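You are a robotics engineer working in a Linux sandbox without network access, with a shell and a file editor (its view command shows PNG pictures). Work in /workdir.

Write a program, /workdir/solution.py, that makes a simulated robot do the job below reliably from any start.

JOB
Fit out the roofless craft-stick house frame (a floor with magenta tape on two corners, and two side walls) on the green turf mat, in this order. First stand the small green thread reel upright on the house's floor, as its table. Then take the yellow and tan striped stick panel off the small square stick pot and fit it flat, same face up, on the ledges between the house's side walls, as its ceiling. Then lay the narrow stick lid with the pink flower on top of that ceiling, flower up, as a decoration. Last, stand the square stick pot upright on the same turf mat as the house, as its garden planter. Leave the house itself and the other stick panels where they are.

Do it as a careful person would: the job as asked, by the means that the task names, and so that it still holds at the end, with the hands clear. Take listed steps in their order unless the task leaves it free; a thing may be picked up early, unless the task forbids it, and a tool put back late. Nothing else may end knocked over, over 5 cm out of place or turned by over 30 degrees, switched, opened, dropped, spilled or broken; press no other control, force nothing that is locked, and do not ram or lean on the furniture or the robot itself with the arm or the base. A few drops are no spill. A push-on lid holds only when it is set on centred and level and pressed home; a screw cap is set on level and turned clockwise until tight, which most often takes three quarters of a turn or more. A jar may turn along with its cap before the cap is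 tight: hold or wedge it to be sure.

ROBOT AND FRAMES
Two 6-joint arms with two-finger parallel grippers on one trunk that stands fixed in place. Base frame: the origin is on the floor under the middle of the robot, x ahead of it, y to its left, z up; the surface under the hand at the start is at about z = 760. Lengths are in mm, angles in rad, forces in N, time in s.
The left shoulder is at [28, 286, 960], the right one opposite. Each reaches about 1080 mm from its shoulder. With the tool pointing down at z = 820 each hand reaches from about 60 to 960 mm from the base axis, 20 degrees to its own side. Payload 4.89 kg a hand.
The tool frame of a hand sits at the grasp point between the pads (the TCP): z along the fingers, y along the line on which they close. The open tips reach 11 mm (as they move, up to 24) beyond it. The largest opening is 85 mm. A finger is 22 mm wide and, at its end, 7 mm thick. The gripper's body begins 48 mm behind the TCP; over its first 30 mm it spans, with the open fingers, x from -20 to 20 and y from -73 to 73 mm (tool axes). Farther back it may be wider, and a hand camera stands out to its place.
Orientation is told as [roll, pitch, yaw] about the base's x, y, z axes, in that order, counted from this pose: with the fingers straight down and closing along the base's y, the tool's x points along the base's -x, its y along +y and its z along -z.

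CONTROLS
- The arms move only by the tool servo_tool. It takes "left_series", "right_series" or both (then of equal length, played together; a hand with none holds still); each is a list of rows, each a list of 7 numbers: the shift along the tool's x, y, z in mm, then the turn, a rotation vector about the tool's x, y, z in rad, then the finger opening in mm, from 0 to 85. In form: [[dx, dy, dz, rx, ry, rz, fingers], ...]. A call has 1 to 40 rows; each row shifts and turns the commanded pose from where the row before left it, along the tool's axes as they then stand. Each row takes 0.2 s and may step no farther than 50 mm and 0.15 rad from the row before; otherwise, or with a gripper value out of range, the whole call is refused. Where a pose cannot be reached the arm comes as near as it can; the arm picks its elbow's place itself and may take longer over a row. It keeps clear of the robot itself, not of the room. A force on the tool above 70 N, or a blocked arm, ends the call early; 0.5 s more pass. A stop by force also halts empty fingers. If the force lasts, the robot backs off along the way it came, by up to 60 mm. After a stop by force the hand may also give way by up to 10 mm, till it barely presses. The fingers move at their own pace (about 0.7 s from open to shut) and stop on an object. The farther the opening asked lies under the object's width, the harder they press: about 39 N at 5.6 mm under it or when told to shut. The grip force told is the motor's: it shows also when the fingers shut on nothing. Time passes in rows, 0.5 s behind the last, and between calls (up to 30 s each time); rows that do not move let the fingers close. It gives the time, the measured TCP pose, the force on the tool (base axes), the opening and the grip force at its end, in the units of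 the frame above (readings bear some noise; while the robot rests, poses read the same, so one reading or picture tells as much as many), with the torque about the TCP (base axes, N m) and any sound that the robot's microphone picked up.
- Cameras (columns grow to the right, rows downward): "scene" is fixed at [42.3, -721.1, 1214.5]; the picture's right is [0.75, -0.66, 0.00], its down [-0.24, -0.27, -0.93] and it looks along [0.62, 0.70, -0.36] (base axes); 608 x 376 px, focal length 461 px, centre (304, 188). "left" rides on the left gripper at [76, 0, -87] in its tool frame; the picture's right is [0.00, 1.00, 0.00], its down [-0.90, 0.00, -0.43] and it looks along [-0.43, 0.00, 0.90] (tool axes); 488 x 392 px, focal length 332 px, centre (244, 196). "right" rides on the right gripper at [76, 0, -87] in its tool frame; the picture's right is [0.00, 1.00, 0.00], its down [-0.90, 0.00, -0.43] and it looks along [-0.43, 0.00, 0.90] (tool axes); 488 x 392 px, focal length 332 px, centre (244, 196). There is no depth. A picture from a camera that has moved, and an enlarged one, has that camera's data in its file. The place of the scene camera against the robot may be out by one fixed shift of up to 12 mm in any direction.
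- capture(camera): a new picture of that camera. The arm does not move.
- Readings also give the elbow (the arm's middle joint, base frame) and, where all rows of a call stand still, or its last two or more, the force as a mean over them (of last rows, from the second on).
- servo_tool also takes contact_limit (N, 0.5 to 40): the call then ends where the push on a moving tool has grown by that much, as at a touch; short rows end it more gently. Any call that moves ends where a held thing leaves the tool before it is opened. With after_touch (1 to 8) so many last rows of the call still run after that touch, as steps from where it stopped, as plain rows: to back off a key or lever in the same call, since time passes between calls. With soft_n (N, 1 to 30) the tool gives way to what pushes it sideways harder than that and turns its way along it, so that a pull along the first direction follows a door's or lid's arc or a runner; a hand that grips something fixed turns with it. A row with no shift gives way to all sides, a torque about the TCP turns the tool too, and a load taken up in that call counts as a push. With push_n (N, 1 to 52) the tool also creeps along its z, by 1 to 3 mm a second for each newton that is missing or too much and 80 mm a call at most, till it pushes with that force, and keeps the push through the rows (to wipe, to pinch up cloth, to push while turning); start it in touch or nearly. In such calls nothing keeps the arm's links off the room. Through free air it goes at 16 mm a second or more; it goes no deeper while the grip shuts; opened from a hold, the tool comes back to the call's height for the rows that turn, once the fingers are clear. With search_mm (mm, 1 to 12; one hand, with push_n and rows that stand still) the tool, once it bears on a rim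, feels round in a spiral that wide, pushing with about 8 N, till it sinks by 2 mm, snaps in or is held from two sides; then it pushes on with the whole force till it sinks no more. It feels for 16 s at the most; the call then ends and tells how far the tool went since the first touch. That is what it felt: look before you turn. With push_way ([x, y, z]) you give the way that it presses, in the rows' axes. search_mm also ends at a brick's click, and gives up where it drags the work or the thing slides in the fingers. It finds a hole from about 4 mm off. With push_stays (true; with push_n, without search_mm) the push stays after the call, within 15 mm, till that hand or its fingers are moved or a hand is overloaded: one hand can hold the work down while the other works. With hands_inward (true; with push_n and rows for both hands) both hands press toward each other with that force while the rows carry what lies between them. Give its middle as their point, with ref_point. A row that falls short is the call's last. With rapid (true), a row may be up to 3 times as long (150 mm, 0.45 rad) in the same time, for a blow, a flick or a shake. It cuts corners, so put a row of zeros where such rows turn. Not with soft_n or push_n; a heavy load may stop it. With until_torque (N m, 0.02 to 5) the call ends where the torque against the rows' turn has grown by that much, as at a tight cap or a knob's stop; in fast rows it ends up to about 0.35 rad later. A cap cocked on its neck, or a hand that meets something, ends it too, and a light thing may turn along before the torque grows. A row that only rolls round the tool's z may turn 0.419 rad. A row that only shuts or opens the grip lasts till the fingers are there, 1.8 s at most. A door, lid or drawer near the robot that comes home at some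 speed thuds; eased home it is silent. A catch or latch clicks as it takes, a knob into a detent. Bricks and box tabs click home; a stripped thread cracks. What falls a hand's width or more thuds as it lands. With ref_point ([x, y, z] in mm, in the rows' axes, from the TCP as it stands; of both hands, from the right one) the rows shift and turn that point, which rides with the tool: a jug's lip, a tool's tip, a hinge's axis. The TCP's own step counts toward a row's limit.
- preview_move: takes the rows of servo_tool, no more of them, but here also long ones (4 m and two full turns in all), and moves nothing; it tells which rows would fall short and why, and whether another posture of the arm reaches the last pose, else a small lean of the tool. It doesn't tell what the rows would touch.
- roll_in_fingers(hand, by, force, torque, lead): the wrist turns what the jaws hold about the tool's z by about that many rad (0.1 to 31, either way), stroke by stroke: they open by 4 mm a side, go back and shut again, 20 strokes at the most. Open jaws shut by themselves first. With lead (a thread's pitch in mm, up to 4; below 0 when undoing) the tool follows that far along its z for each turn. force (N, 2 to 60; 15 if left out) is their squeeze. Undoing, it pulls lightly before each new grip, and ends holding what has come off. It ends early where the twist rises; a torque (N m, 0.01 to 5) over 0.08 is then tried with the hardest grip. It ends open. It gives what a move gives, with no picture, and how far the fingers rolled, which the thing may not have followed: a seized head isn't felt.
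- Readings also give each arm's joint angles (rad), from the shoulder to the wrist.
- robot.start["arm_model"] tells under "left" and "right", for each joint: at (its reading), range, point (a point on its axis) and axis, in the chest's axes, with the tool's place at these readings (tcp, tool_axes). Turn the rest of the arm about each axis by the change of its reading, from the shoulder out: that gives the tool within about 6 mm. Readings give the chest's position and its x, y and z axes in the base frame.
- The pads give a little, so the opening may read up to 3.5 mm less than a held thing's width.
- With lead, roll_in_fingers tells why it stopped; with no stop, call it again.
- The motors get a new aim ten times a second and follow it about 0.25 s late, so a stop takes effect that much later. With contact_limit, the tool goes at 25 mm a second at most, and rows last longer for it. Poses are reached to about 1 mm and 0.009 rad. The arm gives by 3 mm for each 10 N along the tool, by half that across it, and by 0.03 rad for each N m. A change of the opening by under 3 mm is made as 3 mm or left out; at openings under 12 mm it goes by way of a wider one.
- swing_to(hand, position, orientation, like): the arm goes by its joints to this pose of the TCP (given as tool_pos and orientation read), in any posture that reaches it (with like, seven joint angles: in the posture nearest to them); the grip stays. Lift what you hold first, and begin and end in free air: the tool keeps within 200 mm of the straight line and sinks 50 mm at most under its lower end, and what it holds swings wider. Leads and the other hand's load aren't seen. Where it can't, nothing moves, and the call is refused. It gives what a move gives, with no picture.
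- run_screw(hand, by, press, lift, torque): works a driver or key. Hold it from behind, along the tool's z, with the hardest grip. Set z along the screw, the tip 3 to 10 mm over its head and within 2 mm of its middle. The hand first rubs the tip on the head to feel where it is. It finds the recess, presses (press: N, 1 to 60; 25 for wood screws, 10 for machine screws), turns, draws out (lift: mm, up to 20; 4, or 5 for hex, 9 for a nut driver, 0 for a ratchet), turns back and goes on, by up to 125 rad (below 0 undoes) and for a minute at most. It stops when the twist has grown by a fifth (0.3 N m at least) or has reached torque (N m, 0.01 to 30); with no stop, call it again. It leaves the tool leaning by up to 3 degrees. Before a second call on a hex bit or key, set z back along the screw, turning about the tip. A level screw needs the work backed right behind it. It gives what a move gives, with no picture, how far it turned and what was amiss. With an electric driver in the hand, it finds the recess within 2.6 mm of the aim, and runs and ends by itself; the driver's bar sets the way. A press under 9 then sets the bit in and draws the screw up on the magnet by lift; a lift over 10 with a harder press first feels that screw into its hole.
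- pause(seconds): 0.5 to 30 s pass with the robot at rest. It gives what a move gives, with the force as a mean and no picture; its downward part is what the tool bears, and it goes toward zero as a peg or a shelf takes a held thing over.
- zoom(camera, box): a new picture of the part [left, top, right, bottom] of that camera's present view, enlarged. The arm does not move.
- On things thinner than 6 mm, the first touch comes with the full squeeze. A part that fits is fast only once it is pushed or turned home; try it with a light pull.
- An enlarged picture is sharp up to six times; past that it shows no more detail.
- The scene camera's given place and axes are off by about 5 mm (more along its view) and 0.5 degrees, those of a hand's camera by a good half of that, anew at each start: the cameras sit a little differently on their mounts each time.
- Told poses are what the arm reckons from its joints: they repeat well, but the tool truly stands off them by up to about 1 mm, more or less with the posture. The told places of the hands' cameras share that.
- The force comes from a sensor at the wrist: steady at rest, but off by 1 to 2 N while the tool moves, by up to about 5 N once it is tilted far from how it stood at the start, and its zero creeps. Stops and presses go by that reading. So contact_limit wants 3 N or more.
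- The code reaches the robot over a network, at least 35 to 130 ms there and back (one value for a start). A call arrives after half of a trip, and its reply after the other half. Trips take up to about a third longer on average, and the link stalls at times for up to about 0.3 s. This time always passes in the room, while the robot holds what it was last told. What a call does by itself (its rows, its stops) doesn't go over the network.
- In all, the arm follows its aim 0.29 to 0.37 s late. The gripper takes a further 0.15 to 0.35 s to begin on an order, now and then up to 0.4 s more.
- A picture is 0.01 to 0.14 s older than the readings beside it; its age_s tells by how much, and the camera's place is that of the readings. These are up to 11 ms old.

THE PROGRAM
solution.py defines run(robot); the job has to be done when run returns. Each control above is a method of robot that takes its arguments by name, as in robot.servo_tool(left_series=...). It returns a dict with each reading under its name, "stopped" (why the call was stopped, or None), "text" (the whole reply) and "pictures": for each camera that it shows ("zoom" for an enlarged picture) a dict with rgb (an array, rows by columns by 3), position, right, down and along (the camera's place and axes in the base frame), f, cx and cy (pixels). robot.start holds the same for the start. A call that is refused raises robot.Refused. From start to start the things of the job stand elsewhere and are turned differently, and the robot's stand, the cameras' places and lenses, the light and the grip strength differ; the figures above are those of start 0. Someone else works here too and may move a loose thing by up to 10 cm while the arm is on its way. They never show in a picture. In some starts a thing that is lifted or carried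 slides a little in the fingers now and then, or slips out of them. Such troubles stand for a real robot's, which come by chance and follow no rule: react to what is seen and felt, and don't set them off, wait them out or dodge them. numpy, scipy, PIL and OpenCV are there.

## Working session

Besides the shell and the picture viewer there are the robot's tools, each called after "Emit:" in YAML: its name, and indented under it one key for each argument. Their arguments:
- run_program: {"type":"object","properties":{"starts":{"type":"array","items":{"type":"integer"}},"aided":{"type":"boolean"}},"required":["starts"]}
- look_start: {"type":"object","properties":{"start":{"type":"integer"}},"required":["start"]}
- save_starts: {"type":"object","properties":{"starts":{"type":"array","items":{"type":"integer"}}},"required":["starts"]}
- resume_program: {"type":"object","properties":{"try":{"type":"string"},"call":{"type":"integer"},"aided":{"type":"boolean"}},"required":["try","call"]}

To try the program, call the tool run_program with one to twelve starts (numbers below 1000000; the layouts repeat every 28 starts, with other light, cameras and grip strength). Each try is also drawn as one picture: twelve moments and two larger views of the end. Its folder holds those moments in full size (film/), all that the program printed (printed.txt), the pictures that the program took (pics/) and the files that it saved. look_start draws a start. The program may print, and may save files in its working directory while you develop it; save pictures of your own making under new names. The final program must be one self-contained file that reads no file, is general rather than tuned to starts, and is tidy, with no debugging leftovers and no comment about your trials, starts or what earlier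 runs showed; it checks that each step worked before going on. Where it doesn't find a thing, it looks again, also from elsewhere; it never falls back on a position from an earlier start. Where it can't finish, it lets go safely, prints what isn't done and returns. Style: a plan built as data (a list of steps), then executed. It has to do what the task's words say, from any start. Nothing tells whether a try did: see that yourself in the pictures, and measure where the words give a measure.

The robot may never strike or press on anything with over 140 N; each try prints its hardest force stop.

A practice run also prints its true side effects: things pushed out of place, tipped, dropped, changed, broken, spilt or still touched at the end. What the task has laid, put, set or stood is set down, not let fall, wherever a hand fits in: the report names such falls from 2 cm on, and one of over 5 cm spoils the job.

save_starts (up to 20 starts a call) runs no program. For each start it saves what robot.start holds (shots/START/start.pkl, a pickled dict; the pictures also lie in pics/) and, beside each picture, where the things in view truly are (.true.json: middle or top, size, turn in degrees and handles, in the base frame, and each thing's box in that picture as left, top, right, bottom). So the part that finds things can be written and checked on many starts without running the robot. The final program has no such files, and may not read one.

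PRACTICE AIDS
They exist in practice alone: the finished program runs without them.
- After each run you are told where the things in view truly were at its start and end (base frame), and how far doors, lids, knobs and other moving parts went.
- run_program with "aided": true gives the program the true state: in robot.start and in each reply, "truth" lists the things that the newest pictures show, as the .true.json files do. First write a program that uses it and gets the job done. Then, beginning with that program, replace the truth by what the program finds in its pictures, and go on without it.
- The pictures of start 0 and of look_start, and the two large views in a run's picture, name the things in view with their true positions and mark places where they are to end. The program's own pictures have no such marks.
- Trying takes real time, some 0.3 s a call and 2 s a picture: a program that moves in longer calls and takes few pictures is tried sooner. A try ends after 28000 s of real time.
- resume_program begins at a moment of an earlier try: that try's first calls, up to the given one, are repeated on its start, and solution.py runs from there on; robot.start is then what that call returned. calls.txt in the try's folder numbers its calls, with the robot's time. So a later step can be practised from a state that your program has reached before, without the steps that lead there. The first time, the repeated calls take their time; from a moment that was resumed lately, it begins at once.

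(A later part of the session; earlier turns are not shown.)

```bash
cd /workdir && cat src/10_base.py src/20_vision.py
```

```text
"""Fit out the craft-stick house: reel on its floor, panel on its ledges, lid on the panel, pot on the mat."""
import itertools
import math
from collections import namedtuple

import cv2
import numpy as np
from scipy import ndimage, optimize
from scipy.spatial.transform import Rotation

rad = math.radians
UP = np.array([0.0, 0.0, 1.0])
TOOL_DOWN = np.diag([-1.0, 1.0, -1.0])


class Trouble(Exception):
    """A step did not go as it should; the message says how."""


# ---------------------------------------------------------------- geometry

def turn(vector):
    return Rotation.from_rotvec(vector).as_matrix()


def turn_vector(matrix):
    return Rotation.from_matrix(matrix).as_rotvec()


def yawed(angle):
    return turn([0.0, 0.0, angle])


def wrap(angle, period=2 * math.pi):
    return (angle + period / 2) % period - period / 2


def squared_up(matrix):
    u, _, v = np.linalg.svd(matrix)
    return u @ v


class Pose:
    """A rigid frame: origin p and axes R. Called on points, it maps them into its parent frame."""

    def __init__(self, p=(0, 0, 0), R=np.eye(3)):
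        self.p, self.R = np.array(p, float), np.array(R, float)

    def __call__(self, points):
        return np.asarray(points, float) @ self.R.T + self.p

    def __matmul__(self, other):
        return Pose(self(other.p), self.R @ other.R)

    def __add__(self, shift):
        return Pose(self.p + shift, self.R)

    def inverse(self):
        return Pose(-self.R.T @ self.p, self.R.T)

    def moved(self, x=0.0, y=0.0, z=0.0):
        """This frame shifted along its own axes."""
        return Pose(self([x, y, z]), self.R)

    @property
    def yaw(self):
        return math.atan2(self.R[1, 0], self.R[0, 0])

    @property
    def tilt(self):
        return math.acos(np.clip(self.R[2, 2], -1, 1))

    def level(self):
        return Pose(self.p, yawed(self.yaw))


def pointing(heading, dip, roll=math.pi):
    """Tool axes with the fingers toward `heading`, `dip` under the horizon; roll pi puts the camera on top."""
    return yawed(heading) @ turn([0.0, dip - math.pi / 2, 0.0]) @ TOOL_DOWN @ yawed(roll)


def tip_reach(opening):
    """How far the finger tips stand beyond the TCP; they swing on 57.5 mm links."""
    return math.sqrt(57.5 ** 2 - (opening / 2 - 5.7) ** 2) - 33.0



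# ---------------------------------------------------------------- pictures

LIGHT, WOOD, PALE, GREEN, PINK, MAGENTA, TURF, PAPER = range(8)


def ramp(value, low, high):
    return np.clip((value - low) / (high - low), 0, 1)


class View:
    """A picture with its camera's pose, split into maps that tell how much each pixel has of a colour."""

    def __init__(self, picture, camera, white, hiding=()):
        self.camera, self.f = camera, picture["f"]
        self.centre = np.array([picture["cx"], picture["cy"]]) - 0.5
        smooth = cv2.GaussianBlur(picture["rgb"].astype(np.float32), (0, 0), 0.7) / white
        light = smooth.mean(axis=2)
        r, g, b = smooth.transpose(2, 0, 1) / (3 * light + 0.1)
        self.maps = np.array([
            ramp(light, 0.1, 1.0),
            ramp(r - b, 0.05, 0.14) * ramp(r - g, -0.05, -0.01) * ramp(g - b, 0.02, 0.06),
            ramp(b / (g + 1e-3), 0.42, 0.7),
            ramp(g - r, 0.04, 0.2) * ramp(b - r, -0.05, 0.0),
            ramp(r + b - 2 * g, 0.04, 0.18),
            ramp(r + b - 2 * g, -0.03, 0.6),
            ramp(g - r, -0.01, 0.03) * ramp(light, 0.65, 0.5) * ramp(g - b, 0.0, 0.03),
            ramp(np.maximum(abs(r - g), abs(b - g)), 0.09, 0.05) * ramp(light, 0.2, 0.3),
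        ], np.float32)
        hidden = np.zeros(light.shape, np.uint8)
        for solid in hiding:
            cv2.fillConvexPoly(hidden, cv2.convexHull(self.project(solid).round().astype(np.int32)), 1)
        self.maps[:, hidden > 0] = np.nan

    def project(self, points):
        local = self.camera.inverse()(points)
        return self.centre + self.f * local[..., :2] / np.maximum(local[..., 2:], 1.0)

    def on_level(self, pixels, z):
        """Where the rays through these pixels meet the height z."""
        flat = (np.asarray(pixels, float) - self.centre) / self.f
        rays = np.concatenate([flat, np.ones_like(flat[..., :1])], axis=-1) @ self.camera.R.T
        return self.camera.p + rays * (z - self.camera.p[2]) / np.minimum(rays[..., 2:], -1e-3)

    def pixel_size(self, point):
        return self.camera.inverse()(point)[2] / self.f

    def sample(self, colour, pixels):
        """How much of `colour` these pixels have; NaN where they are out of sight."""
        u, v = np.moveaxis(pixels, -1, 0)
        return ndimage.map_coordinates(self.maps, [np.broadcast_to(colour, u.shape), v, u], order=1, cval=np.nan)

    def patches(self, colour, threshold=0.5):
        """The centre and radius, in pixels, of the largest circle in each patch of this colour."""
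        mask = cv2.morphologyEx((self.maps[colour] > threshold).astype(np.uint8), cv2.MORPH_CLOSE, np.ones((3, 3)))
        labels, count = ndimage.label(ndimage.binary_fill_holes(mask))
        depth = cv2.distanceTransform(np.pad(labels > 0, 1).astype(np.uint8), cv2.DIST_L2, 5)[1:-1, 1:-1]
        peaks = ndimage.maximum_position(depth, labels, range(1, count + 1)) if count else []
        return [(np.array(peak[::-1], float), depth[peak]) for peak in peaks]


class Edges:
    """Points on a thing's edges, each with the colour that ends there and the directions outward and along."""

    def __init__(self, rows):
        self.rows = np.array(rows, float)
        self.colour = self.rows[:, 0]
        self.points, self.outward, self.along = self.rows[:, 1:4], self.rows[:, 4:7], self.rows[:, 7:]

    def __add__(self, other):
        return Edges(np.r_[self.rows, other.rows])

    def seen(self, view, pose):
        """The points' pixels, and for each the step in pixels that leads 1 mm out across the edge."""
        pixels = view.project(pose(self.points))
        normal = (view.project(pose(self.points + self.along)) - pixels)[:, ::-1] * [1, -1]
        side = np.sign((normal * (view.project(pose(self.points + self.outward)) - pixels)).sum(axis=1))
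        return pixels, normal * (side / (np.linalg.norm(normal, axis=1) * view.pixel_size(pose.p) + 1e-9))[:, None]


def joined(parts):
    return sum(parts[1:], parts[0])


def edge(colour, start, end, outward, spacing=4.0):
    start, span = np.array(start, float), np.subtract(end, start)
    length = np.linalg.norm(span)
    count = max(1, round(length / spacing))
    return Edges([[colour, *(start + span * (k + 0.5) / count), *outward, *(span / length)] for k in range(count)])


def rim(colour, corners, z, spacing=4.0):
    """Level edges from corner to corner, with the colour on their left."""
    sides = []
    for (x0, y0), (x1, y1) in zip(corners, corners[1:]):
        outward = np.array([y1 - y0, x0 - x1, 0]) / math.hypot(x1 - x0, y1 - y0)
        sides.append(edge(colour, (x0, y0, z), (x1, y1, z), outward, spacing))
    return joined(sides)


def circle(x, y, radius, count=24, start=0.0, span=2 * math.pi):
    return [(x + radius * math.cos(a), y + radius * math.sin(a)) for a in start + np.linspace(0, span, count + 1)]


def block(xs, ys, zs):
    return np.array([(x, y, z) for x in xs for y in ys for z in zs], float)


def agreement(view, edges, pose, gap=2.0, shifts=np.zeros(3)):
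    """From 0 to 1, how well the picture shows these edges at `pose`, for each of the `shifts`."""
    pixels, step = view.project(pose(edges.points) + shifts[..., None, :]), gap * edges.seen(view, pose)[1]
    fall = view.sample(edges.colour, pixels - step) - view.sample(edges.colour, pixels + step)
    return np.nansum(fall, axis=-1) / np.maximum(np.isfinite(fall).sum(axis=-1), 0.6 * len(edges.rows))


def refine(view, edges, pose, free=(0, 1, 5), reaches=(4, 3, 2, 2)):
    """Move `pose` till its edges lie on the picture's. `free` picks from its shifts (0-2) and turns (3-5)."""
    def nudged(values):
        change = np.zeros(6)
        change[list(free)] = values
        return pose @ Pose(change[:3], turn(change[3:] / 50))

    for reach in reaches:
        pixels, step = edges.seen(view, pose)
        offsets = np.linspace(-reach, reach, 21)
        fall = np.maximum(-np.diff(view.sample(edges.colour, pixels + offsets[:, None, None] * step), axis=0), 0)
        fall = np.where(np.isfinite(fall).all(axis=0), fall, 0)
        found = (offsets[1:] - reach / 20) @ fall ** 3 / ((fall ** 3).sum(axis=0) + 1e-12)
        weight = np.minimum(fall.sum(axis=0) / 0.5, 1)

        def misfit(values):
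            moved = ((view.project(nudged(values)(edges.points)) - pixels) * step).sum(axis=1)
            return np.r_[weight * (moved * view.pixel_size(pose.p) ** 2 - found), 0.05 * values]

        pose = nudged(optimize.least_squares(misfit, np.zeros(len(free)), loss="cauchy", f_scale=reach / 4).x)
    return pose


def grid(*axes):
    return np.stack(np.meshgrid(*axes, indexing="ij"), axis=-1).reshape(-1, len(axes))


def finger_edges(opening):
    """The outline of the dark finger pads against something lighter, in the tool's frame."""
    tip, parts = tip_reach(opening), []
    for side in (-1, 1):
        y = side * opening / 2
        parts += [edge(LIGHT, (-6, y, tip), (6, y, tip), (0, 0, -1), 1.5),
                  edge(LIGHT, (-11, y, tip - 7), (-11, y, tip - 25), (1, 0, 0), 2),
                  edge(LIGHT, (9.8, y + side, tip - 1.2), (9.8, y + 5 * side, tip - 1.2), (-1, 0, -1), 0.7)]
    return joined(parts)


def finger_solids(opening):
    """What the gripper hides from its own camera, in the tool's frame."""
    half, tip = opening / 2, tip_reach(opening)
    for side in (-1, 1):
        yield block((-12, 12), (side * (half - 1), side * (half + 9)), (tip + 1, tip - 38))
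        yield np.r_[block((-14, 14), (side * half, side * (half + 14)), (tip - 14,)),
                    block((-14, 14), (side * half, side * (half + 28)), (tip - 40,)),
                    block((-20, 20), (side * half, side * 75), (-60,))]


def mount_from_fingers(view, opening):
    """Where the camera really sits on the tool, from a view given in the tool's frame; None if it is unclear."""
    edges, steps = finger_edges(opening), np.arange(-9, 9.1, 1.0)
    shifts = grid(steps, steps, 1.5 * steps[::2]) @ view.camera.R.T
    tool = Pose(shifts[agreement(view, edges, Pose(), 1.5, shifts).argmax()])
    tool = refine(view, edges, tool, (0, 1, 2, 5), (2, 1.5, 1.5, 1.5))
    return tool.inverse() @ view.camera if agreement(view, edges, tool) > 0.3 else None
```

```bash
cd /workdir && cat src/25_things.py src/30_hand.py
```

```text
# ---------------------------------------------------------------- the things of the job

TABLE_Z = 760.0
FLOOR_OVER_MAT = 20.0
CEILING_OVER_FLOOR = 75.0
PANEL_ON_POT = 49.0


def prism(corners, bottom, top):
    return np.array([(x, y, z) for x, y in corners for z in (bottom, top)], float)


def silhouette(colour, solid):
    """For a convex solid, a function that gives the edges of its outline in a view."""
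    def edges(view, pose):
        corners = solid[cv2.convexHull(view.project(pose(solid)).astype(np.float32), returnPoints=False)[:, 0]]
        eye = pose.inverse()(view.camera.p)
        sides = []
        for start, end in zip(corners, np.roll(corners, -1, axis=0)):
            normal = np.cross(end - start, start - eye)
            normal *= np.sign(normal @ (start - solid.mean(axis=0))) / np.linalg.norm(normal)
            sides.append(edge(colour, start, end, normal))
        return joined(sides)
    return edges


# A thing's frame has its origin on the face that it rests on; the panel's lies on its top face.
# `key` is the middle of its largest patch of `colour`, and `radius` the size of that patch.
Thing = namedtuple("Thing", "name colour key radius yaws edges solid")

REEL_SOLID = prism(circle(0, 0, 16)[1:], 0, 20)
REEL_EDGES = rim(GREEN, circle(0, 0, 16), 20) + rim(GREEN, circle(0, 0, 6.2, 12)[::-1], 20)
REEL = Thing("reel", GREEN, (0, 0, 16), 16, [0], lambda view, pose: REEL_EDGES, REEL_SOLID)

PANEL_STRIPES = joined([edge(PALE, (-50, y, 0), (50, y, 0), (0, side, 0), 6)
                        for y, side in ((35, 1), (15, -1), (-15, 1), (-25, -1))])
PANEL_OUTLINE = joined([edge(WOOD, (-50, 55 * s, 0), (50, 55 * s, 0), (0, s, 0), 6) for s in (-1, 1)]
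                       + [edge(WOOD, (56.3 * s, -55, 0), (56.3 * s, 55, 0), (s, 0, 0), 10) for s in (-1, 1)])
PANEL_EDGES = PANEL_STRIPES + PANEL_OUTLINE
PANEL = Thing("panel", WOOD, (0, 0, 0), 55, np.radians(range(0, 360, 5)), lambda view, pose: PANEL_EDGES,
              block((-57, 57), (-55, 55), (-4, 0)))

LID_MARKS = joined([rim(PINK, circle(29.5 + 14.7 * math.cos(a), 7.8 + 14.7 * math.sin(a), 6.7, 4, a - 1.3, 2.6), 20)
                    for a in np.radians(range(-20, 340, 72))]
                   + [edge(PINK, (-44 + 2 * s, -17, 3), (-42.2 + 2 * s, 16, 3), (s, 0, 0)) for s in (-1, 1)])
LID_EDGES = LID_MARKS + rim(WOOD, [(5, 19.4), (-22, 17.5)], 2) + rim(WOOD, [(-38, -20), (30, -23.6)], 2)
LID = Thing("lid", PINK, (29.5, 7.8, 20), 16, np.radians(range(0, 360, 5)), lambda view, pose: LID_EDGES,
            np.r_[block((-51, 49), (-24, 20), (0,)), prism(circle(29.5, 7.8, 21, 8), 18, 26)])

POT_RIM = np.array([(28.2, 36.2), (-27.5, 29.5), (-28.2, -36.2), (27.5, -29.5)])
POT_SOLID = np.r_[prism(POT_RIM, 36, 45), prism(0.93 * POT_RIM, 0, 1)]
POT = Thing("pot", WOOD, (0, 0, 30), 31, np.radians(range(-90, 90, 6)), silhouette(WOOD, POT_SOLID), POT_SOLID)

# The house's frame lies in the middle of its floor, x leading in from the side with the tapes.
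HOUSE_FRONT = joined([edge(MAGENTA, (-55.5, 43.7 * s, 0), (-51, 43.7 * s, 0), (0, -s, 0), 0.5) for s in (-1, 1)]
                     + [edge(MAGENTA, (-49.8, 45 * s, 0), (-49.8, 51 * s, 0), (1, 0, 0), 2) for s in (-1, 1)]
                     + [edge(LIGHT, (-56.6, -40, 0), (-56.6, 40, 0), (-1, 0, 0))])
HOUSE_EDGES = HOUSE_FRONT + edge(WOOD, (56.7, -45, 0), (56.7, 45, 0), (1, 0, 0))
TAPE = (-53.0, 49.5)

NEAR_SHIFTS = grid(np.arange(-10, 10.1, 2.5), np.arange(-10, 10.1, 2.5), [0])


def settled(view, edges, guess, free=(0, 1, 5), shifts=NEAR_SHIFTS, least=0.4):
    """The pose close to `guess` at which the picture shows these edges, or None."""
    pose = refine(view, edges, guess + shifts[agreement(view, edges, guess, 2.5, shifts).argmax()], free)
    return pose if agreement(view, edges, pose) > least else None


def spot(view, thing, level, near=None, within=math.inf, least=0.5):
    """The pose of the thing if the picture shows it resting at this level, else None."""
    best_score, best = least, None
    for centre, radius in view.patches(thing.colour):
        key = view.on_level(centre, level + thing.key[2])
        if not 0.6 < radius * view.pixel_size(key) / thing.radius < 1.6:
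            continue
        if near is not None and np.linalg.norm((key - near)[:2]) > within:
            continue
        guesses = []
        for yaw in thing.yaws:
            pose = Pose(key, yawed(yaw)).moved(*-np.array(thing.key))
            scores = agreement(view, thing.edges(view, pose), pose, 2.5, NEAR_SHIFTS)
            guesses.append((scores.max(), pose + NEAR_SHIFTS[scores.argmax()]))
        pose = max(guesses, key=lambda guess: guess[0])[1]
        pose = refine(view, thing.edges(view, pose), pose, (0, 1, 5) if len(thing.yaws) > 1 else (0, 1))
        score = agreement(view, thing.edges(view, pose), pose)
        if score > best_score:
            best_score, best = score, pose
    return best


def spot_house(view):
    """The house's pose, from the pair of magenta patches that has its floor's edges about it; else None."""
    patches = [centre for centre, radius in view.patches(MAGENTA, 0.3) if radius < 0.025 * view.f]
    best_score, best = 0.3, None
    for pair in itertools.combinations(patches, 2):
        eye = view.camera.p
        rays = view.on_level(np.array(pair), eye[2] - 1) - eye
        right, left = sorted(eye + rays * 2 * TAPE[1] / np.linalg.norm(rays[0] - rays[1]), key=lambda p: p[1])
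        pose = Pose((left + right) / 2, yawed(math.atan2(right[0] - left[0], left[1] - right[1]))).moved(x=-TAPE[0])
        if TABLE_Z < pose.p[2] < TABLE_Z + 200 and abs(pose.yaw) < rad(45):
            pose = refine(view, HOUSE_EDGES, pose, (0, 1, 2, 5), (6, 4, 3, 2.5))
            score = agreement(view, HOUSE_EDGES, pose)
            if score > best_score:
                best_score, best = score, pose
    return best

# ---------------------------------------------------------------- arms

WRIST_UNDER = (0.3, 0.4, 0.0, 1.5, 2.5, 1.57, 0.0)      # the posture with the longest reach
WRIST_OVER = (0.3, 0.4, 0.0, 1.5, -0.2, -1.57, 0.0)     # keeps the wrist off the table under a flat tool
CAMERA_MOUNT = Pose([76, 0, -87], squared_up(np.array([[0, -0.902, -0.431], [1, 0, 0], [0, -0.431, 0.902]])))


class Kinematics:
    """The arm model that the robot tells at the start."""

    JOINTS = [0, 1, 3, 4, 5, 6]

    def __init__(self, start, name):
        model = start["arm_model"][name]
        chest = Pose(start["chest position"], squared_up(np.array(start["chest axes"]).T))
        self.zero = np.array(model["at"])
        self.limits = np.array(model["range"])
        self.limits[3, 0] = 0.3
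        self.points = chest(model["point"])
        self.axes = np.array(model["axis"]) @ chest.R.T
        self.tool = chest @ Pose(model["tcp"], squared_up(np.array(model["tool_axes"]).T))

    def forward(self, q):
        """The tool's pose, and a point and the axis of each joint."""
        frame, points, axes = Pose(), [], []
        for j in self.JOINTS:
            points.append(frame(self.points[j]))
            axes.append(frame.R @ self.axes[j])
            spin = cv2.Rodrigues(self.axes[j] * (q[j] - self.zero[j]))[0]
            frame = frame @ Pose(self.points[j] - spin @ self.points[j], spin)
        return frame @ self.tool, np.array(points), np.array(axes)

    def solve(self, goal, seed, free_roll=False):
        """Joint angles near `seed` that reach `goal` with room to spare, or None."""
        q = np.array(seed, float)
        for _ in range(40):
            tool, points, axes = self.forward(q)
            miss = np.r_[(goal.p - tool.p) / 300, turn_vector(goal.R @ tool.R.T)]
            if np.abs(miss).max() < 1e-3:
                break
            jacobian = np.r_[np.cross(axes, tool.p - points).T / 300, axes.T]
            step = np.linalg.solve(jacobian.T @ jacobian + 1e-3 * np.eye(6), jacobian.T @ miss)
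            q[self.JOINTS] += step * min(1.0, 0.4 / np.abs(step).max())
            q[3] = max(q[3], 0.1)
        else:
            return None
        if free_roll:
            q[6] = wrap(q[6])
        inside = (q > self.limits[:, 0] + 0.04) & (q < self.limits[:, 1] - 0.04)
        same_wrist = q[5] * np.sign(seed[5]) > 0.25
        outer = np.r_[points[3:], [tool.p]][:, :2]
        off_trunk = np.linalg.norm(outer, axis=1).min() > 230
        off_mount = np.linalg.norm(outer - points[0, :2], axis=1).min() > 190
        return q if inside[self.JOINTS].all() and same_wrist and off_trunk and off_mount else None

    def line(self, start, q, goal, stride=40.0):
        """Poses on a straight line to `goal`, yawing whichever way round the wrist allows, and the last angles."""
        twist = Rotation.from_matrix(goal.R @ start.R.T).as_quat()
        short_way = wrap(2 * math.atan2(twist[2], twist[3]))
        for yaw in (short_way, short_way - math.copysign(2 * math.pi, short_way)):
            rest = turn_vector(start.R.T @ yawed(-yaw) @ goal.R)
            count = math.ceil(max(np.linalg.norm(goal.p - start.p) / stride,
                                  (abs(yaw) + np.linalg.norm(rest)) / 0.13, 1))
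            poses, angles = [], q
            for t in np.arange(1, count + 1) / count:
                poses.append(Pose(start.p + t * (goal.p - start.p), yawed(t * yaw) @ start.R @ turn(t * rest)))
                angles = self.solve(poses[-1], angles)
                if angles is None:
                    break
            else:
                return poses, angles
        return None, None

    def can_follow(self, poses, posture):
        """Joint angles at the first of these poses if straight lines through them all can be run, else None."""
        first = q = self.solve(poses[0], posture, free_roll=True)
        for start, goal in zip(poses, poses[1:]):
            if q is not None:
                q = self.line(start, q, goal, stride=80.0)[1]
        return None if q is None else first


class Hand:
    """One arm with its gripper and camera."""

    def __init__(self, robot, name):
        self.robot, self.name = robot, name
        self.side = 1 if name == "left" else -1
        self.arm = Kinematics(robot.start, name)
        self.reading = robot.start
        self.aim = self.pose
        self.opening = 85.0
        self.mount_error = Pose()

    @property
    def pose(self):
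        angles = self.reading[self.name + "_orientation"]
        return Pose(self.reading[self.name + "_tool_pos"], Rotation.from_euler("xyz", angles).as_matrix() @ TOOL_DOWN)

    @property
    def joints(self):
        return np.array(self.reading[self.name + "_joint angles"])

    @property
    def width(self):
        return self.reading[self.name + "_width"]

    def _play(self, poses, openings, **options):
        """Send the tool through these poses. Tells why it stopped early, or None."""
        rows, last = [], self.aim
        for pose, opening in zip(poses, openings):
            step = last.inverse() @ pose
            rows.append([float(v) for v in (*step.p, *turn_vector(step.R), opening)])
            last = pose
        for first in range(0, len(rows), 40):
            self.reading = self.robot.servo_tool(**{self.name + "_series": rows[first:first + 40]}, **options)
            if self.reading["stopped"]:
                self.aim = self.pose
                return self.reading["stopped"]
        self.aim = last
        return None

    def _confirm(self, goal, stopped):
        miss = goal.inverse() @ self.pose
        if stopped or np.linalg.norm(miss.p) > 6 or np.linalg.norm(turn_vector(miss.R)) > 0.05:
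            self.aim = self.pose
            raise Trouble(f"the {self.name} hand did not get where it was sent ({stopped or 'it fell short'})")
        self.aim = goal @ Pose(0.25 * miss.p, turn(0.25 * turn_vector(miss.R)))

    def move(self, goal, opening=None, stride=40.0):
        """Go straight to `goal`, `stride` mm a row."""
        poses, _ = self.arm.line(self.aim, self.joints, goal, stride)
        if poses is None:
            raise Trouble(f"the {self.name} arm has no straight way to its next pose")
        if opening is not None:
            self.opening = opening
        self._confirm(goal, self._play(poses, [self.opening] * len(poses)))

    def lower(self, depth):
        """Sink by `depth` at most, till something is touched. Tells whether it was."""
        count = math.ceil(depth / 1.5)
        start = self.aim
        poses = [start + UP * (-depth * k / count) for k in range(1, count + 1)]
        stopped = self._play(poses, [self.opening] * count, contact_limit=3)
        self.aim = Pose(self.aim.p, start.R)
        return stopped is not None

    def fingers(self, *openings):
        self.opening = openings[-1]
        self._play([self.aim] * len(openings), openings)

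    def travel(self, goal, joints, safe_z):
        """Go to `goal` in the posture of `joints`: up, across and down, or by a swing to change the posture."""
        height = max(safe_z, goal.p[2])
        if self.aim.p[2] < height - 5:
            self.move(self.aim + UP * (height - self.aim.p[2]))
        above = goal + UP * (height - goal.p[2])
        if self.joints[5] * joints[5] < 0 or self.arm.line(self.aim, self.joints, above)[0] is None:
            self.swing(above, joints)
        self.move(above)
        if height > goal.p[2]:
            self.move(goal)

    def swing(self, goal, joints):
        angles = Rotation.from_matrix(goal.R @ TOOL_DOWN).as_euler("xyz")
        self.reading = self.robot.swing_to(hand=self.name, position=goal.p.tolist(), orientation=angles.tolist(),
                                           like=[float(v) for v in joints])
        self._confirm(goal, self.reading["stopped"])

    def picture(self):
        self.shot = self.robot.capture(camera=self.name)
        return self.shot["pictures"][self.name]


def camera_pose(target, distance, heading, dip, roll=math.pi):
    """The tool pose from which the hand's camera looks at `target` along that heading and dip."""
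    camera = pointing(heading, dip, roll) @ yawed(math.pi / 2)
    return Pose(np.asarray(target) - distance * camera[:, 2], camera) @ CAMERA_MOUNT.inverse()
```

```bash
cd /workdir && cat dev/aided2.py dev/quiet.py dev/fake.py dev/v.py dev/show.py; ls dev runs
```

```text
import pickle
def run(robot):
    L,Rr=Hand(robot,'left'),Hand(robot,'right'); truth={}
    def upd(r):
        for o in r.get('truth',[]): truth[o['name']]=o
    upd(robot.start)
    cnt=[0]
    def snap(h,name,P=None,half=None):
        pic=h.picture(); upd(h.shot); out={'pic':pic,'tool':(h.pose.p,h.pose.R),'width':h.width,'hand':h.name}
        if P is not None:
            d=np.array(P)-pic['position'];z=d@pic['along'];u=pic['cx']+pic['f']*(d@pic['right'])/z;v=pic['cy']+pic['f']*(d@pic['down'])/z;k=half*pic['f']/z
            box=[int(max(0,u-k*1.245)),int(max(0,v-k)),int(min(488,u+k*1.245)),int(min(392,v+k))]
            out['zoom']=robot.zoom(camera=h.name,box=box)['pictures']['zoom']
        out['truth']=dict(truth); cnt[0]+=1
        pickle.dump(out,open(f'{cnt[0]:02d}_{name}.pkl','wb'))
    def tp(n):
        o=truth[n]; return np.array(o.get('centre',o.get('top')),float),rad(o['yaw'])
    def rep(tag,n,h):
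        upd(h.reading); o=truth[n]; c=tp(n)[0]; print(f"{h.reading['time_s']:6.1f} {tag:14s}",n[-5:],c,o['yaw'],o.get('tilt'),'in tool',h.pose.inverse()(c).round(1),'w',h.width,flush=True)
    def go(h,goal,posture,z=1020):
        q=h.arm.solve(goal,posture,True)
        if q is None: print('other posture',goal.p); q=h.arm.solve(goal,WRIST_UNDER if posture[5]<0 else WRIST_OVER,True)
        if q is None: raise Trouble('no ik')
        h.travel(goal,q,z)
    def park(h): go(h,Pose([480,h.side*480,1050],pointing(0,rad(45),0 if h.joints[5]>0 else math.pi)),h.joints,1050)
    class Lost(Exception): pass
    def trymove(h,N,tag,*a,**k):
        try: h.move(*a,**k)
        except Trouble as e:
            print('TROUBLE',tag,e,'at',h.pose.p); h.reading=robot.pause(seconds=2); upd(robot.capture(camera='scene'));snap(h,'lost'); rep(tag,N,h)
            if 'left the tool' in str(e): h.fingers(85); raise Lost()
            raise
    go(L,camera_pose([520,150,760],460,0,rad(90),0),WRIST_UNDER); snap(L,'over')
    go(Rr,camera_pose([520,-230,760],460,0,rad(90),0),WRIST_UNDER); snap(Rr,'over')
    park(Rr)
    go(L,camera_pose([880,30,857],420,rad(-10),rad(50),0),WRIST_UNDER); snap(L,'house_far')
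    c,y=tp('stick house frame'); H=Pose([c[0],c[1],857],yawed(rad(4.3)))
    go(L,camera_pose(H([-20,0,30]),280,H.yaw,rad(50)),WRIST_OVER); snap(L,'house',H([-20,0,30]),95)
    def reel():
        N='green thread reel'; t=rad(27)
        def reel_pose(c,az):
            R=pointing(az,t); return Pose(c+[0,0,5.5]-(tip_reach(32)-8)*R[:,2],R)
        place=reel_pose(H([-21,0,10]),H.yaw)
        if (truth[N].get('tilt') or 0)%180>10: raise Trouble('reel tipped')
        for attempt in range(4):
            c,_=tp(N); pc,_=tp('striped stick panel'); best=None
            for h in(L,Rr):
                for az in np.radians(np.arange(-100,101,10)):
                    g=reel_pose(c,az); pts=g([[0,y,z] for z,ys in((15,(-35,35)),(-30,(-60,0,60)),(-70,(-70,0,70)),(-120,(-40,40))) for y in ys])
                    cl=min(np.abs(pts[:,:2]-pc[:2]).max(1).min()-57,min(np.linalg.norm(pts[:,:2]-tp(n)[0][:2],axis=1).min()-r for n,r in(('maroon bottle cap',18),('flower lid',55)) if n in truth))
                    sc=min(cl,30)-abs(az+h.side*.3)*5+h.side*3
                    if best and sc<best[0]: continue
                    q=h.arm.can_follow([g.moved(z=-45)+UP*190,g.moved(z=-45)+UP*20,g,g+UP*130,place+H.R@[-110,0,30],place],WRIST_OVER)
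                    if q is not None: best=(sc,h,g,q,az)
            _,h,g,q,az=best; print('reel',h.name,math.degrees(az),best[0])
            park(L if h is Rr else Rr) if h is Rr or Rr.aim.p[1]>-400 else 0
            h.travel(g.moved(z=-45)+UP*110,q,960); snap(h,'reel_near',c,50); rep('near',N,h)
            if np.linalg.norm(tp(N)[0]-c)>4: continue
            h.move(g.moved(z=-45)+UP*20,60); snap(h,'reel_pre'); rep('pre',N,h)
            if np.linalg.norm(tp(N)[0]-c)>4: h.reading=robot.pause(seconds=1); snap(h,'reel_pre'); continue
            break
        h.move(g,stride=12); h.fingers(44,36,0,0); trymove(h,N,'lift',g.moved(z=-20)+UP*10,stride=12); snap(h,'reel_held'); rep('lifted',N,h)
        trymove(h,N,'up',g+UP*130); snap(h,'reel_held'); rep('up',N,h)
        trymove(h,N,'carry',place+H.R@[-110,0,30]); snap(h,'reel_front',H([-55,0,0]),70); rep('front',N,h)
        trymove(h,N,'in',place+UP*8,stride=15); snap(h,'reel_in'); rep('in',N,h)
        (h.lower(16)); h.fingers(39,39); h.move(h.aim.moved(z=-60),stride=12); h.move(h.aim+H.R@[-40,0,60],85); snap(h,'reel_done',H([0,0,10]),80); rep('done',N,h)
        if h is Rr: park(Rr)
    def panel():
        N='striped stick panel'
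        if tp(N)[0][2]<800: raise Trouble('panel fell')
        for attempt in range(3):
            c,y=tp(N); go(L,camera_pose(c,260,0,rad(80)),WRIST_OVER,960); snap(L,'panel',c,80); rep('look',N,L)
            c,y=tp(N); y=wrap(y+math.pi/2,math.pi)-math.pi/2; R=pointing(y+math.pi/2,rad(12),-math.pi/2)
            if R[1,0]<0: R=pointing(y+math.pi/2,rad(12),math.pi/2)
            g=Pose(c+yawed(y+math.pi/2)@[-39,0,16.8]-24*R[:,2],R)
            L.move(g+[-45,0,70],54); L.move(g+[-35,0,0],stride=20); snap(L,'panel_pre'); rep('pre',N,L)
            if np.linalg.norm(tp(N)[0]-c)<4: break
        L.move(g,stride=10); L.fingers(46,38,30,22,14,0); trymove(L,N,'lift',g+UP*30,stride=12); snap(L,'panel_held'); rep('lifted',N,L)
        R2=H.R@yawed(-y-math.pi/2)@turn(yawed(y+math.pi/2)@[0,-rad(12),0])@R
        place=Pose(H([-66,0,74]),R2)
        trymove(L,N,'up',g+UP*110); trymove(L,N,'carry',place+H.R@[-135,0,15])
        for az in(50,40,60,30):
            for dip in(72,80,65):
                o=camera_pose(H([-30,0,60]),250,rad(az),rad(dip)); q=Rr.arm.solve(o,WRIST_UNDER,True)
                if q is not None: break
            if q is not None: break
        print('observer',az,dip,q)
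        Rr.travel(o,q,1060); snap(Rr,'obs_house',H([-10,0,40]),95); rep('front',N,L); snap(L,'panel_front')
        trymove(L,N,'in',place+UP*15,stride=15); snap(Rr,'obs_hover',H([-10,0,70]),95); rep('hover',N,L)
        (L.lower(22)); L.fingers(14,14); L.move(L.aim.moved(z=-60),stride=12); snap(Rr,'obs_done',H([-10,0,70]),95); rep('done',N,L)
        L.move(L.aim+[-60,60,40],85); park(L); Rr.move(Rr.aim+[-120,-60,0])
    def lid():
        N='flower lid'; h=Rr
        if (truth[N].get('tilt') or 0)>10: raise Trouble('lid tipped')
        for attempt in range(4):
            c,y=tp(N); c[2]-=13
            for dip in(75,70,65,60,55):
                def lid_pose(P):
                    R=pointing(P.yaw-rad(3.5),rad(dip)); return Pose(P([-36,2,0])-tip_reach(52)*R[:,2]+11*R[:,0],R)
                g=lid_pose(Pose(c,yawed(y))); place=lid_pose(H@Pose([0,0,75],yawed(rad(4.6))))
                q=h.arm.can_follow([g+UP*100,g,g+UP*200,place+H.R@[-130,0,30],place,place+UP*30],WRIST_UNDER)
                if q is not None: break
            print('lid',dip,q)
            h.travel(g+UP*100,q,1020 if attempt==0 else 0); snap(h,'lid_near',c,75); rep('near',N,h)
            if np.linalg.norm(tp(N)[0][:2]-c[:2])>4: continue
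            h.move(g+UP*25,52); snap(h,'lid_pre'); rep('pre',N,h)
            if np.linalg.norm(tp(N)[0][:2]-c[:2])>4: h.reading=robot.pause(seconds=1); snap(h,'lid_pre'); continue
            break
        h.move(g+UP*5,stride=12); h.lower(12); ws=[49,46,43,40,37,35,35,35]; h._play([h.aim]*len(ws),ws,push_n=4,push_way=list(h.aim.R.T@-UP)); h.opening=35; h.aim=Pose(h.pose.p,g.R); rep('closed',N,h)
        trymove(h,N,'lift',h.aim+UP*25,stride=12); snap(h,'lid_held'); rep('lifted',N,h)
        trymove(h,N,'up',g+UP*200); snap(h,'lid_held'); rep('up',N,h)
        trymove(h,N,'carry',place+H.R@[-130,0,30]); snap(h,'lid_front'); rep('front',N,h)
        trymove(h,N,'in',place+UP*14,stride=15); snap(h,'lid_in'); rep('in',N,h)
        (h.lower(22)); h.fingers(48,48); h.move(h.aim+UP*25,stride=12); h.move(h.aim+H.R@[-50,0,60],85); snap(h,'lid_done',H([0,0,80]),90); rep('done',N,h)
        h.move(h.aim+[-120,-60,0]); park(h)
    def pot():
        N='square stick pot'; h=L
        if (truth[N].get('tilt') or 0)>10: raise Trouble('pot tipped')
        c,y=tp(N); go(h,camera_pose(c,230,0,rad(85),0),WRIST_UNDER); snap(h,'pot',c,60); rep('look',N,h)
        go(h,camera_pose(c,230,rad(-40),rad(50),0),WRIST_UNDER,0); snap(h,'pot2',c,60)
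        go(h,camera_pose(H([-100,60,-20]),330,rad(-10),rad(62),0),WRIST_UNDER,1000); snap(h,'mat')
        for attempt in range(4):
            c,y=tp(N); R=pointing(y,rad(70),0); g=Pose(c+[0,0,3]-(tip_reach(58)-5)*R[:,2],R)
            R=pointing(0,rad(70),0); place=Pose(H([-106,95,-20+26])-(tip_reach(58)-5)*R[:,2],R)
            print(h.arm.can_follow([g+UP*60,g,g+UP*110,place+UP*30,place],WRIST_UNDER))
            h.move(g+UP*180);h.move(g+UP*55); snap(h,'pot_pre'); rep('pre',N,h)
            if np.linalg.norm(tp(N)[0][:2]-c[:2])<4: break
        h.move(g,stride=12); h.fingers(70,62,0,0); trymove(h,N,'lift',g+UP*25,stride=12); snap(h,'pot_held'); rep('lifted',N,h)
        trymove(h,N,'up',g+UP*110); trymove(h,N,'carry',place+UP*25); snap(h,'pot_front'); rep('front',N,h)
        (h.lower(35)); h.fingers(70,70); h.move(h.aim.moved(z=-60),stride=12); h.move(h.aim+[-20,0,60],85); snap(h,'pot_done'); rep('done',N,h)
    for step in(reel,panel,lid,pot):
        for k in range(3):
            try: step(); break
            except Lost: pass

_run0=run
class _Spy:
    def __init__(s,r): s.r=r; s.start=r.start; s.Refused=r.Refused; s.n=0
    def __getattr__(s,k):
        def f(**a):
            o=getattr(s.r,k)(**a); s.n+=1
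            if (o.get('stopped') and 'as much as was asked' not in o['stopped']) or 'sound' in o.get('text','').lower() or 'heard' in o.get('text','').lower():
                h='left' if 'left_series' in a else 'right'
                print('   call',s.n,k,o.get('time_s'),'STOP',(o.get('stopped') or '')[:130],o.get(h+'_tool_pos'),o.get(h+'_force'),o.get(h+'_width'),[l for l in o['text'].split('\n') if 'sound' in l.lower() or 'heard' in l.lower()])
            return o
        return f
def run(robot):
    import sys,traceback
    old=sys.stdout; sys.stdout=open('log.txt','w')
    try: _run0(_Spy(robot))
    except Exception as e:
        traceback.print_exc(file=sys.stdout); print('EXC',repr(e)[:150],file=old)
    finally: sys.stdout.close(); sys.stdout=old
"""kinematic stand-in for the robot, for catching planning errors offline"""
import pickle,json,sys,os,glob
import numpy as np
class Fake:
    class Refused(Exception): pass
    def __init__(s,ns,n):
        s.ns=ns; s.start=pickle.load(open(f'/workdir/shots/{n}/start.pkl','rb'))
        base=json.load(open('/workdir/shots/0/pics/000_scene.true.json'))['things']
        t={o['name']:o for o in json.load(open(f'/workdir/shots/{n}/pics/000_scene.true.json'))['things']}
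        m=t['green turf mat']['centre']
        t['stick house frame']={'name':'stick house frame','centre':[m[0]+17,m[1]+25,915],'yaw':-86}
        t['maroon bottle cap']={'name':'maroon bottle cap','centre':[m[0]-278,m[1]-93,766],'yaw':-86}
        s.start['truth']=list(t.values()); s.r=dict(s.start)
        s.K={h:ns['Kinematics'](s.start,h) for h in('left','right')}
    def pose(s,h): return s.ns['Pose'](s.r[h+'_tool_pos'],s.ns['Rotation'].from_euler('xyz',s.r[h+'_orientation']).as_matrix()@s.ns['TOOL_DOWN'])
    def set(s,h,P,q):
        s.r=dict(s.r); s.r[h+'_tool_pos']=list(P.p); s.r[h+'_orientation']=list(s.ns['Rotation'].from_matrix(P.R@s.ns['TOOL_DOWN']).as_euler('xyz')); s.r[h+'_joint angles']=list(q)
    def servo_tool(s,left_series=None,right_series=None,**k):
        h='left' if left_series else 'right'
        for r in left_series or right_series:
            assert np.linalg.norm(r[:3])<=50 and np.linalg.norm(r[3:6])<=.15,r
            P=s.pose(h)@s.ns['Pose'](r[:3],s.ns['turn'](r[3:6])); q=s.K[h].solve(P,s.r[h+'_joint angles']); assert q is not None
            s.set(h,P,q); s.r[h+'_width']=r[6]
        return s.r
    def swing_to(s,hand,position,orientation,like):
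        P=s.ns['Pose'](position,s.ns['Rotation'].from_euler('xyz',orientation).as_matrix()@s.ns['TOOL_DOWN'])
        q=s.K[hand].solve(P,like,True); print('   swing',hand,np.round(s.r[hand+'_joint angles'],2),None if q is None else q.round(2)); assert q is not None
        s.set(hand,P,q); return s.r
    def capture(s,camera): return s.r
    def zoom(s,camera,box): return {**s.r,'pictures':{'zoom':None}}
    def pause(s,seconds): return s.r
if __name__=='__main__':
    ns={}; exec(open('/workdir/solution.py').read(),ns); os.makedirs('/tmp/f',exist_ok=True); os.chdir('/tmp/f')
    import io,contextlib,traceback
    for n in map(int,sys.argv[1:]):
        b=io.StringIO()
        try:
            with contextlib.redirect_stdout(b): ns['run'](Fake(ns,n))
            e='ok'
        except Exception as x: e=[f'{f.lineno}:{f.line[:110]}' for f in traceback.extract_tb(x.__traceback__) if f.name=='run'] or traceback.extract_tb(x.__traceback__)[1].lineno,repr(x)
        print(n,e,[l[:40] for l in b.getvalue().split('\n') if l.split(' ')[0] in('reel','observer','lid','other','None') or 'swing' in l])
import glob,pickle,sys,time,os
for f in sorted(glob.glob('/workdir/src/[123]*.py')): exec(open(f).read())
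np.set_printoptions(precision=2,suppress=True,linewidth=200)
def load(f): return pickle.load(open(f,'rb'))
RUNS=['runs/010_start0']+[f'runs/012_start{n}' for n in range(1,7)]
def white_of(pic):
    a=pic['rgb'].reshape(-1,3).astype(float); return np.median(a[a.sum(1)>np.median(a.sum(1))],0)
def draw(view,pic,edges,pose,sc=2,img=None,col=(255,0,0)):
    if img is None: img=cv2.resize(np.ascontiguousarray(pic['rgb'][...,::-1]),None,fx=sc,fy=sc,interpolation=cv2.INTER_CUBIC)
    for u,v in (view.project(pose(edges.points))+.5)*sc-.5: cv2.circle(img,(int(u*16),int(v*16)),20,col,-1,cv2.LINE_AA,4)
    return img
def mont(ims,cols,out='view/a.png'):
    h=max(i.shape[0] for i in ims);w=max(i.shape[1] for i in ims); M=np.zeros(((len(ims)+cols-1)//cols*h,cols*w,3),np.uint8)
    for k,i in enumerate(ims): M[k//cols*h:k//cols*h+i.shape[0],k%cols*w:k%cols*w+i.shape[1]]=i
    cv2.imwrite(out,M)
_cal={}
def cal(R):
    if R not in _cal:
        W={load(f)['hand']:white_of(load(f)['pic']) for f in glob.glob(R+'/0[12]_over.pkl')}; M={}
        for h,pats in(('left',['_pot','pot_pre']),('right',['lid_near','lid_pre'])):
            best=None
            for f in sum((glob.glob(R+'/*'+p+'.pkl') for p in pats),[]):
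                d=load(f); v=View(d['pic'],CAMERA_MOUNT,W[h]); m=mount_from_fingers(v,d['width'])
                if m is None: continue
                s=agreement(v,finger_edges(d['width']),CAMERA_MOUNT@m.inverse())
                if best is None or s>best[0]: best=(s,m)
            M[h]=best[1]
        _cal[R]=W,M
    return _cal[R]
def get(R,pat,k='pic',i=-1,hide=True):
    W,M=cal(R); d=load(sorted(glob.glob(R+'/*'+pat+'.pkl'))[i]); T=Pose(*d['tool'])
    return d,View(d[k],T@M[d['hand']],W[d['hand']],[T(s) for s in finger_solids(d['width'])] if hide else ())
def tpose(d,name,dy=0):
    o=d['truth'][name]; return Pose(o.get('centre',o.get('top')),yawed(rad(o['yaw']+dy)))
def rect(view,pic,pose,half,sc,z=0):
    """x up, y to the left"""
    a=(np.arange(int(2*half*sc))+.5)/sc-half; X,Y=np.meshgrid(-a,-a,indexing='ij')
    px=view.project(pose(np.stack([X,Y,0*X+z],-1))).astype(np.float32)
    return cv2.remap(np.ascontiguousarray(pic['rgb'][...,::-1]),px[...,0],px[...,1],cv2.INTER_CUBIC).astype(np.float32)
def ticks(img,half,sc,step=10):
    img=np.clip(img,0,255).astype(np.uint8)
    for x in np.arange(-(half//step)*step,half,step):
        for y in np.arange(-(half//step)*step,half,step):
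            cv2.drawMarker(img,(int((half-y)*sc),int((half-x)*sc)),(255,0,0) if x and y else (0,0,255),cv2.MARKER_CROSS,5)
    return img
def true_pose(d,thing):
    if thing is REEL: return Pose(tpose(d,'green thread reel').p-[0,0,10])
    if thing is LID: return tpose(d,'flower lid')@Pose([0,3.1,-13],yawed(rad(-6.3)))
    if thing is PANEL: return tpose(d,'striped stick panel',90)+[0,0,2]
    if thing is POT: return tpose(d,'square stick pot',90)@Pose([-1.1,3.1,-23])
    return Pose(tpose(d,'house frame floor').p,yawed(rad(4.5)))
"""show.py out cols scale files.pkl[:zoom]"""
import sys,cv2,pickle,numpy as np
out=sys.argv[1]; cols=int(sys.argv[2]); sc=float(sys.argv[3]); ims=[]
for f in sys.argv[4:]:
    f,_,k=f.partition(':'); d=pickle.load(open(f,'rb')); p=d if 'rgb' in d else d[k or 'pic']
    i=np.ascontiguousarray(p['rgb'][...,::-1]); i=cv2.resize(i,(int(488*sc),int(488*sc*i.shape[0]/i.shape[1])),interpolation=cv2.INTER_AREA if 488*sc<i.shape[1] else cv2.INTER_CUBIC)
    cv2.putText(i,'/'.join(f.split('/')[-2:])[:-4]+' '+k,(3,12),0,0.4,(0,0,255),1); ims.append(i)
h=max(i.shape[0] for i in ims);w=max(i.shape[1] for i in ims); rows=(len(ims)+cols-1)//cols
M=np.zeros((rows*h,cols*w,3),np.uint8)
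for k,i in enumerate(ims): M[k//cols*h:k//cols*h+i.shape[0],k%cols*w:k%cols*w+i.shape[1]]=i
cv2.imwrite(out,M)
dev:
aided1.py
aided2.py
ba.py
c1.py
c2.py
c3.py
e1.py
f1.py
f2.py
f3.py
fake.py
kin.py
lib.py
mont.py
p1.py
p2.py
p3.py
p4.py
quiet.py
show.py
t1.py
t2.py
t3.py
t4.py
tab.py
v.py

runs:
003_start0
004_start0
005_start0
006_start0
007_start0
009_start0
010_start0
011_start0
012_start1
012_start2
012_start3
012_start4
012_start5
012_start6
```

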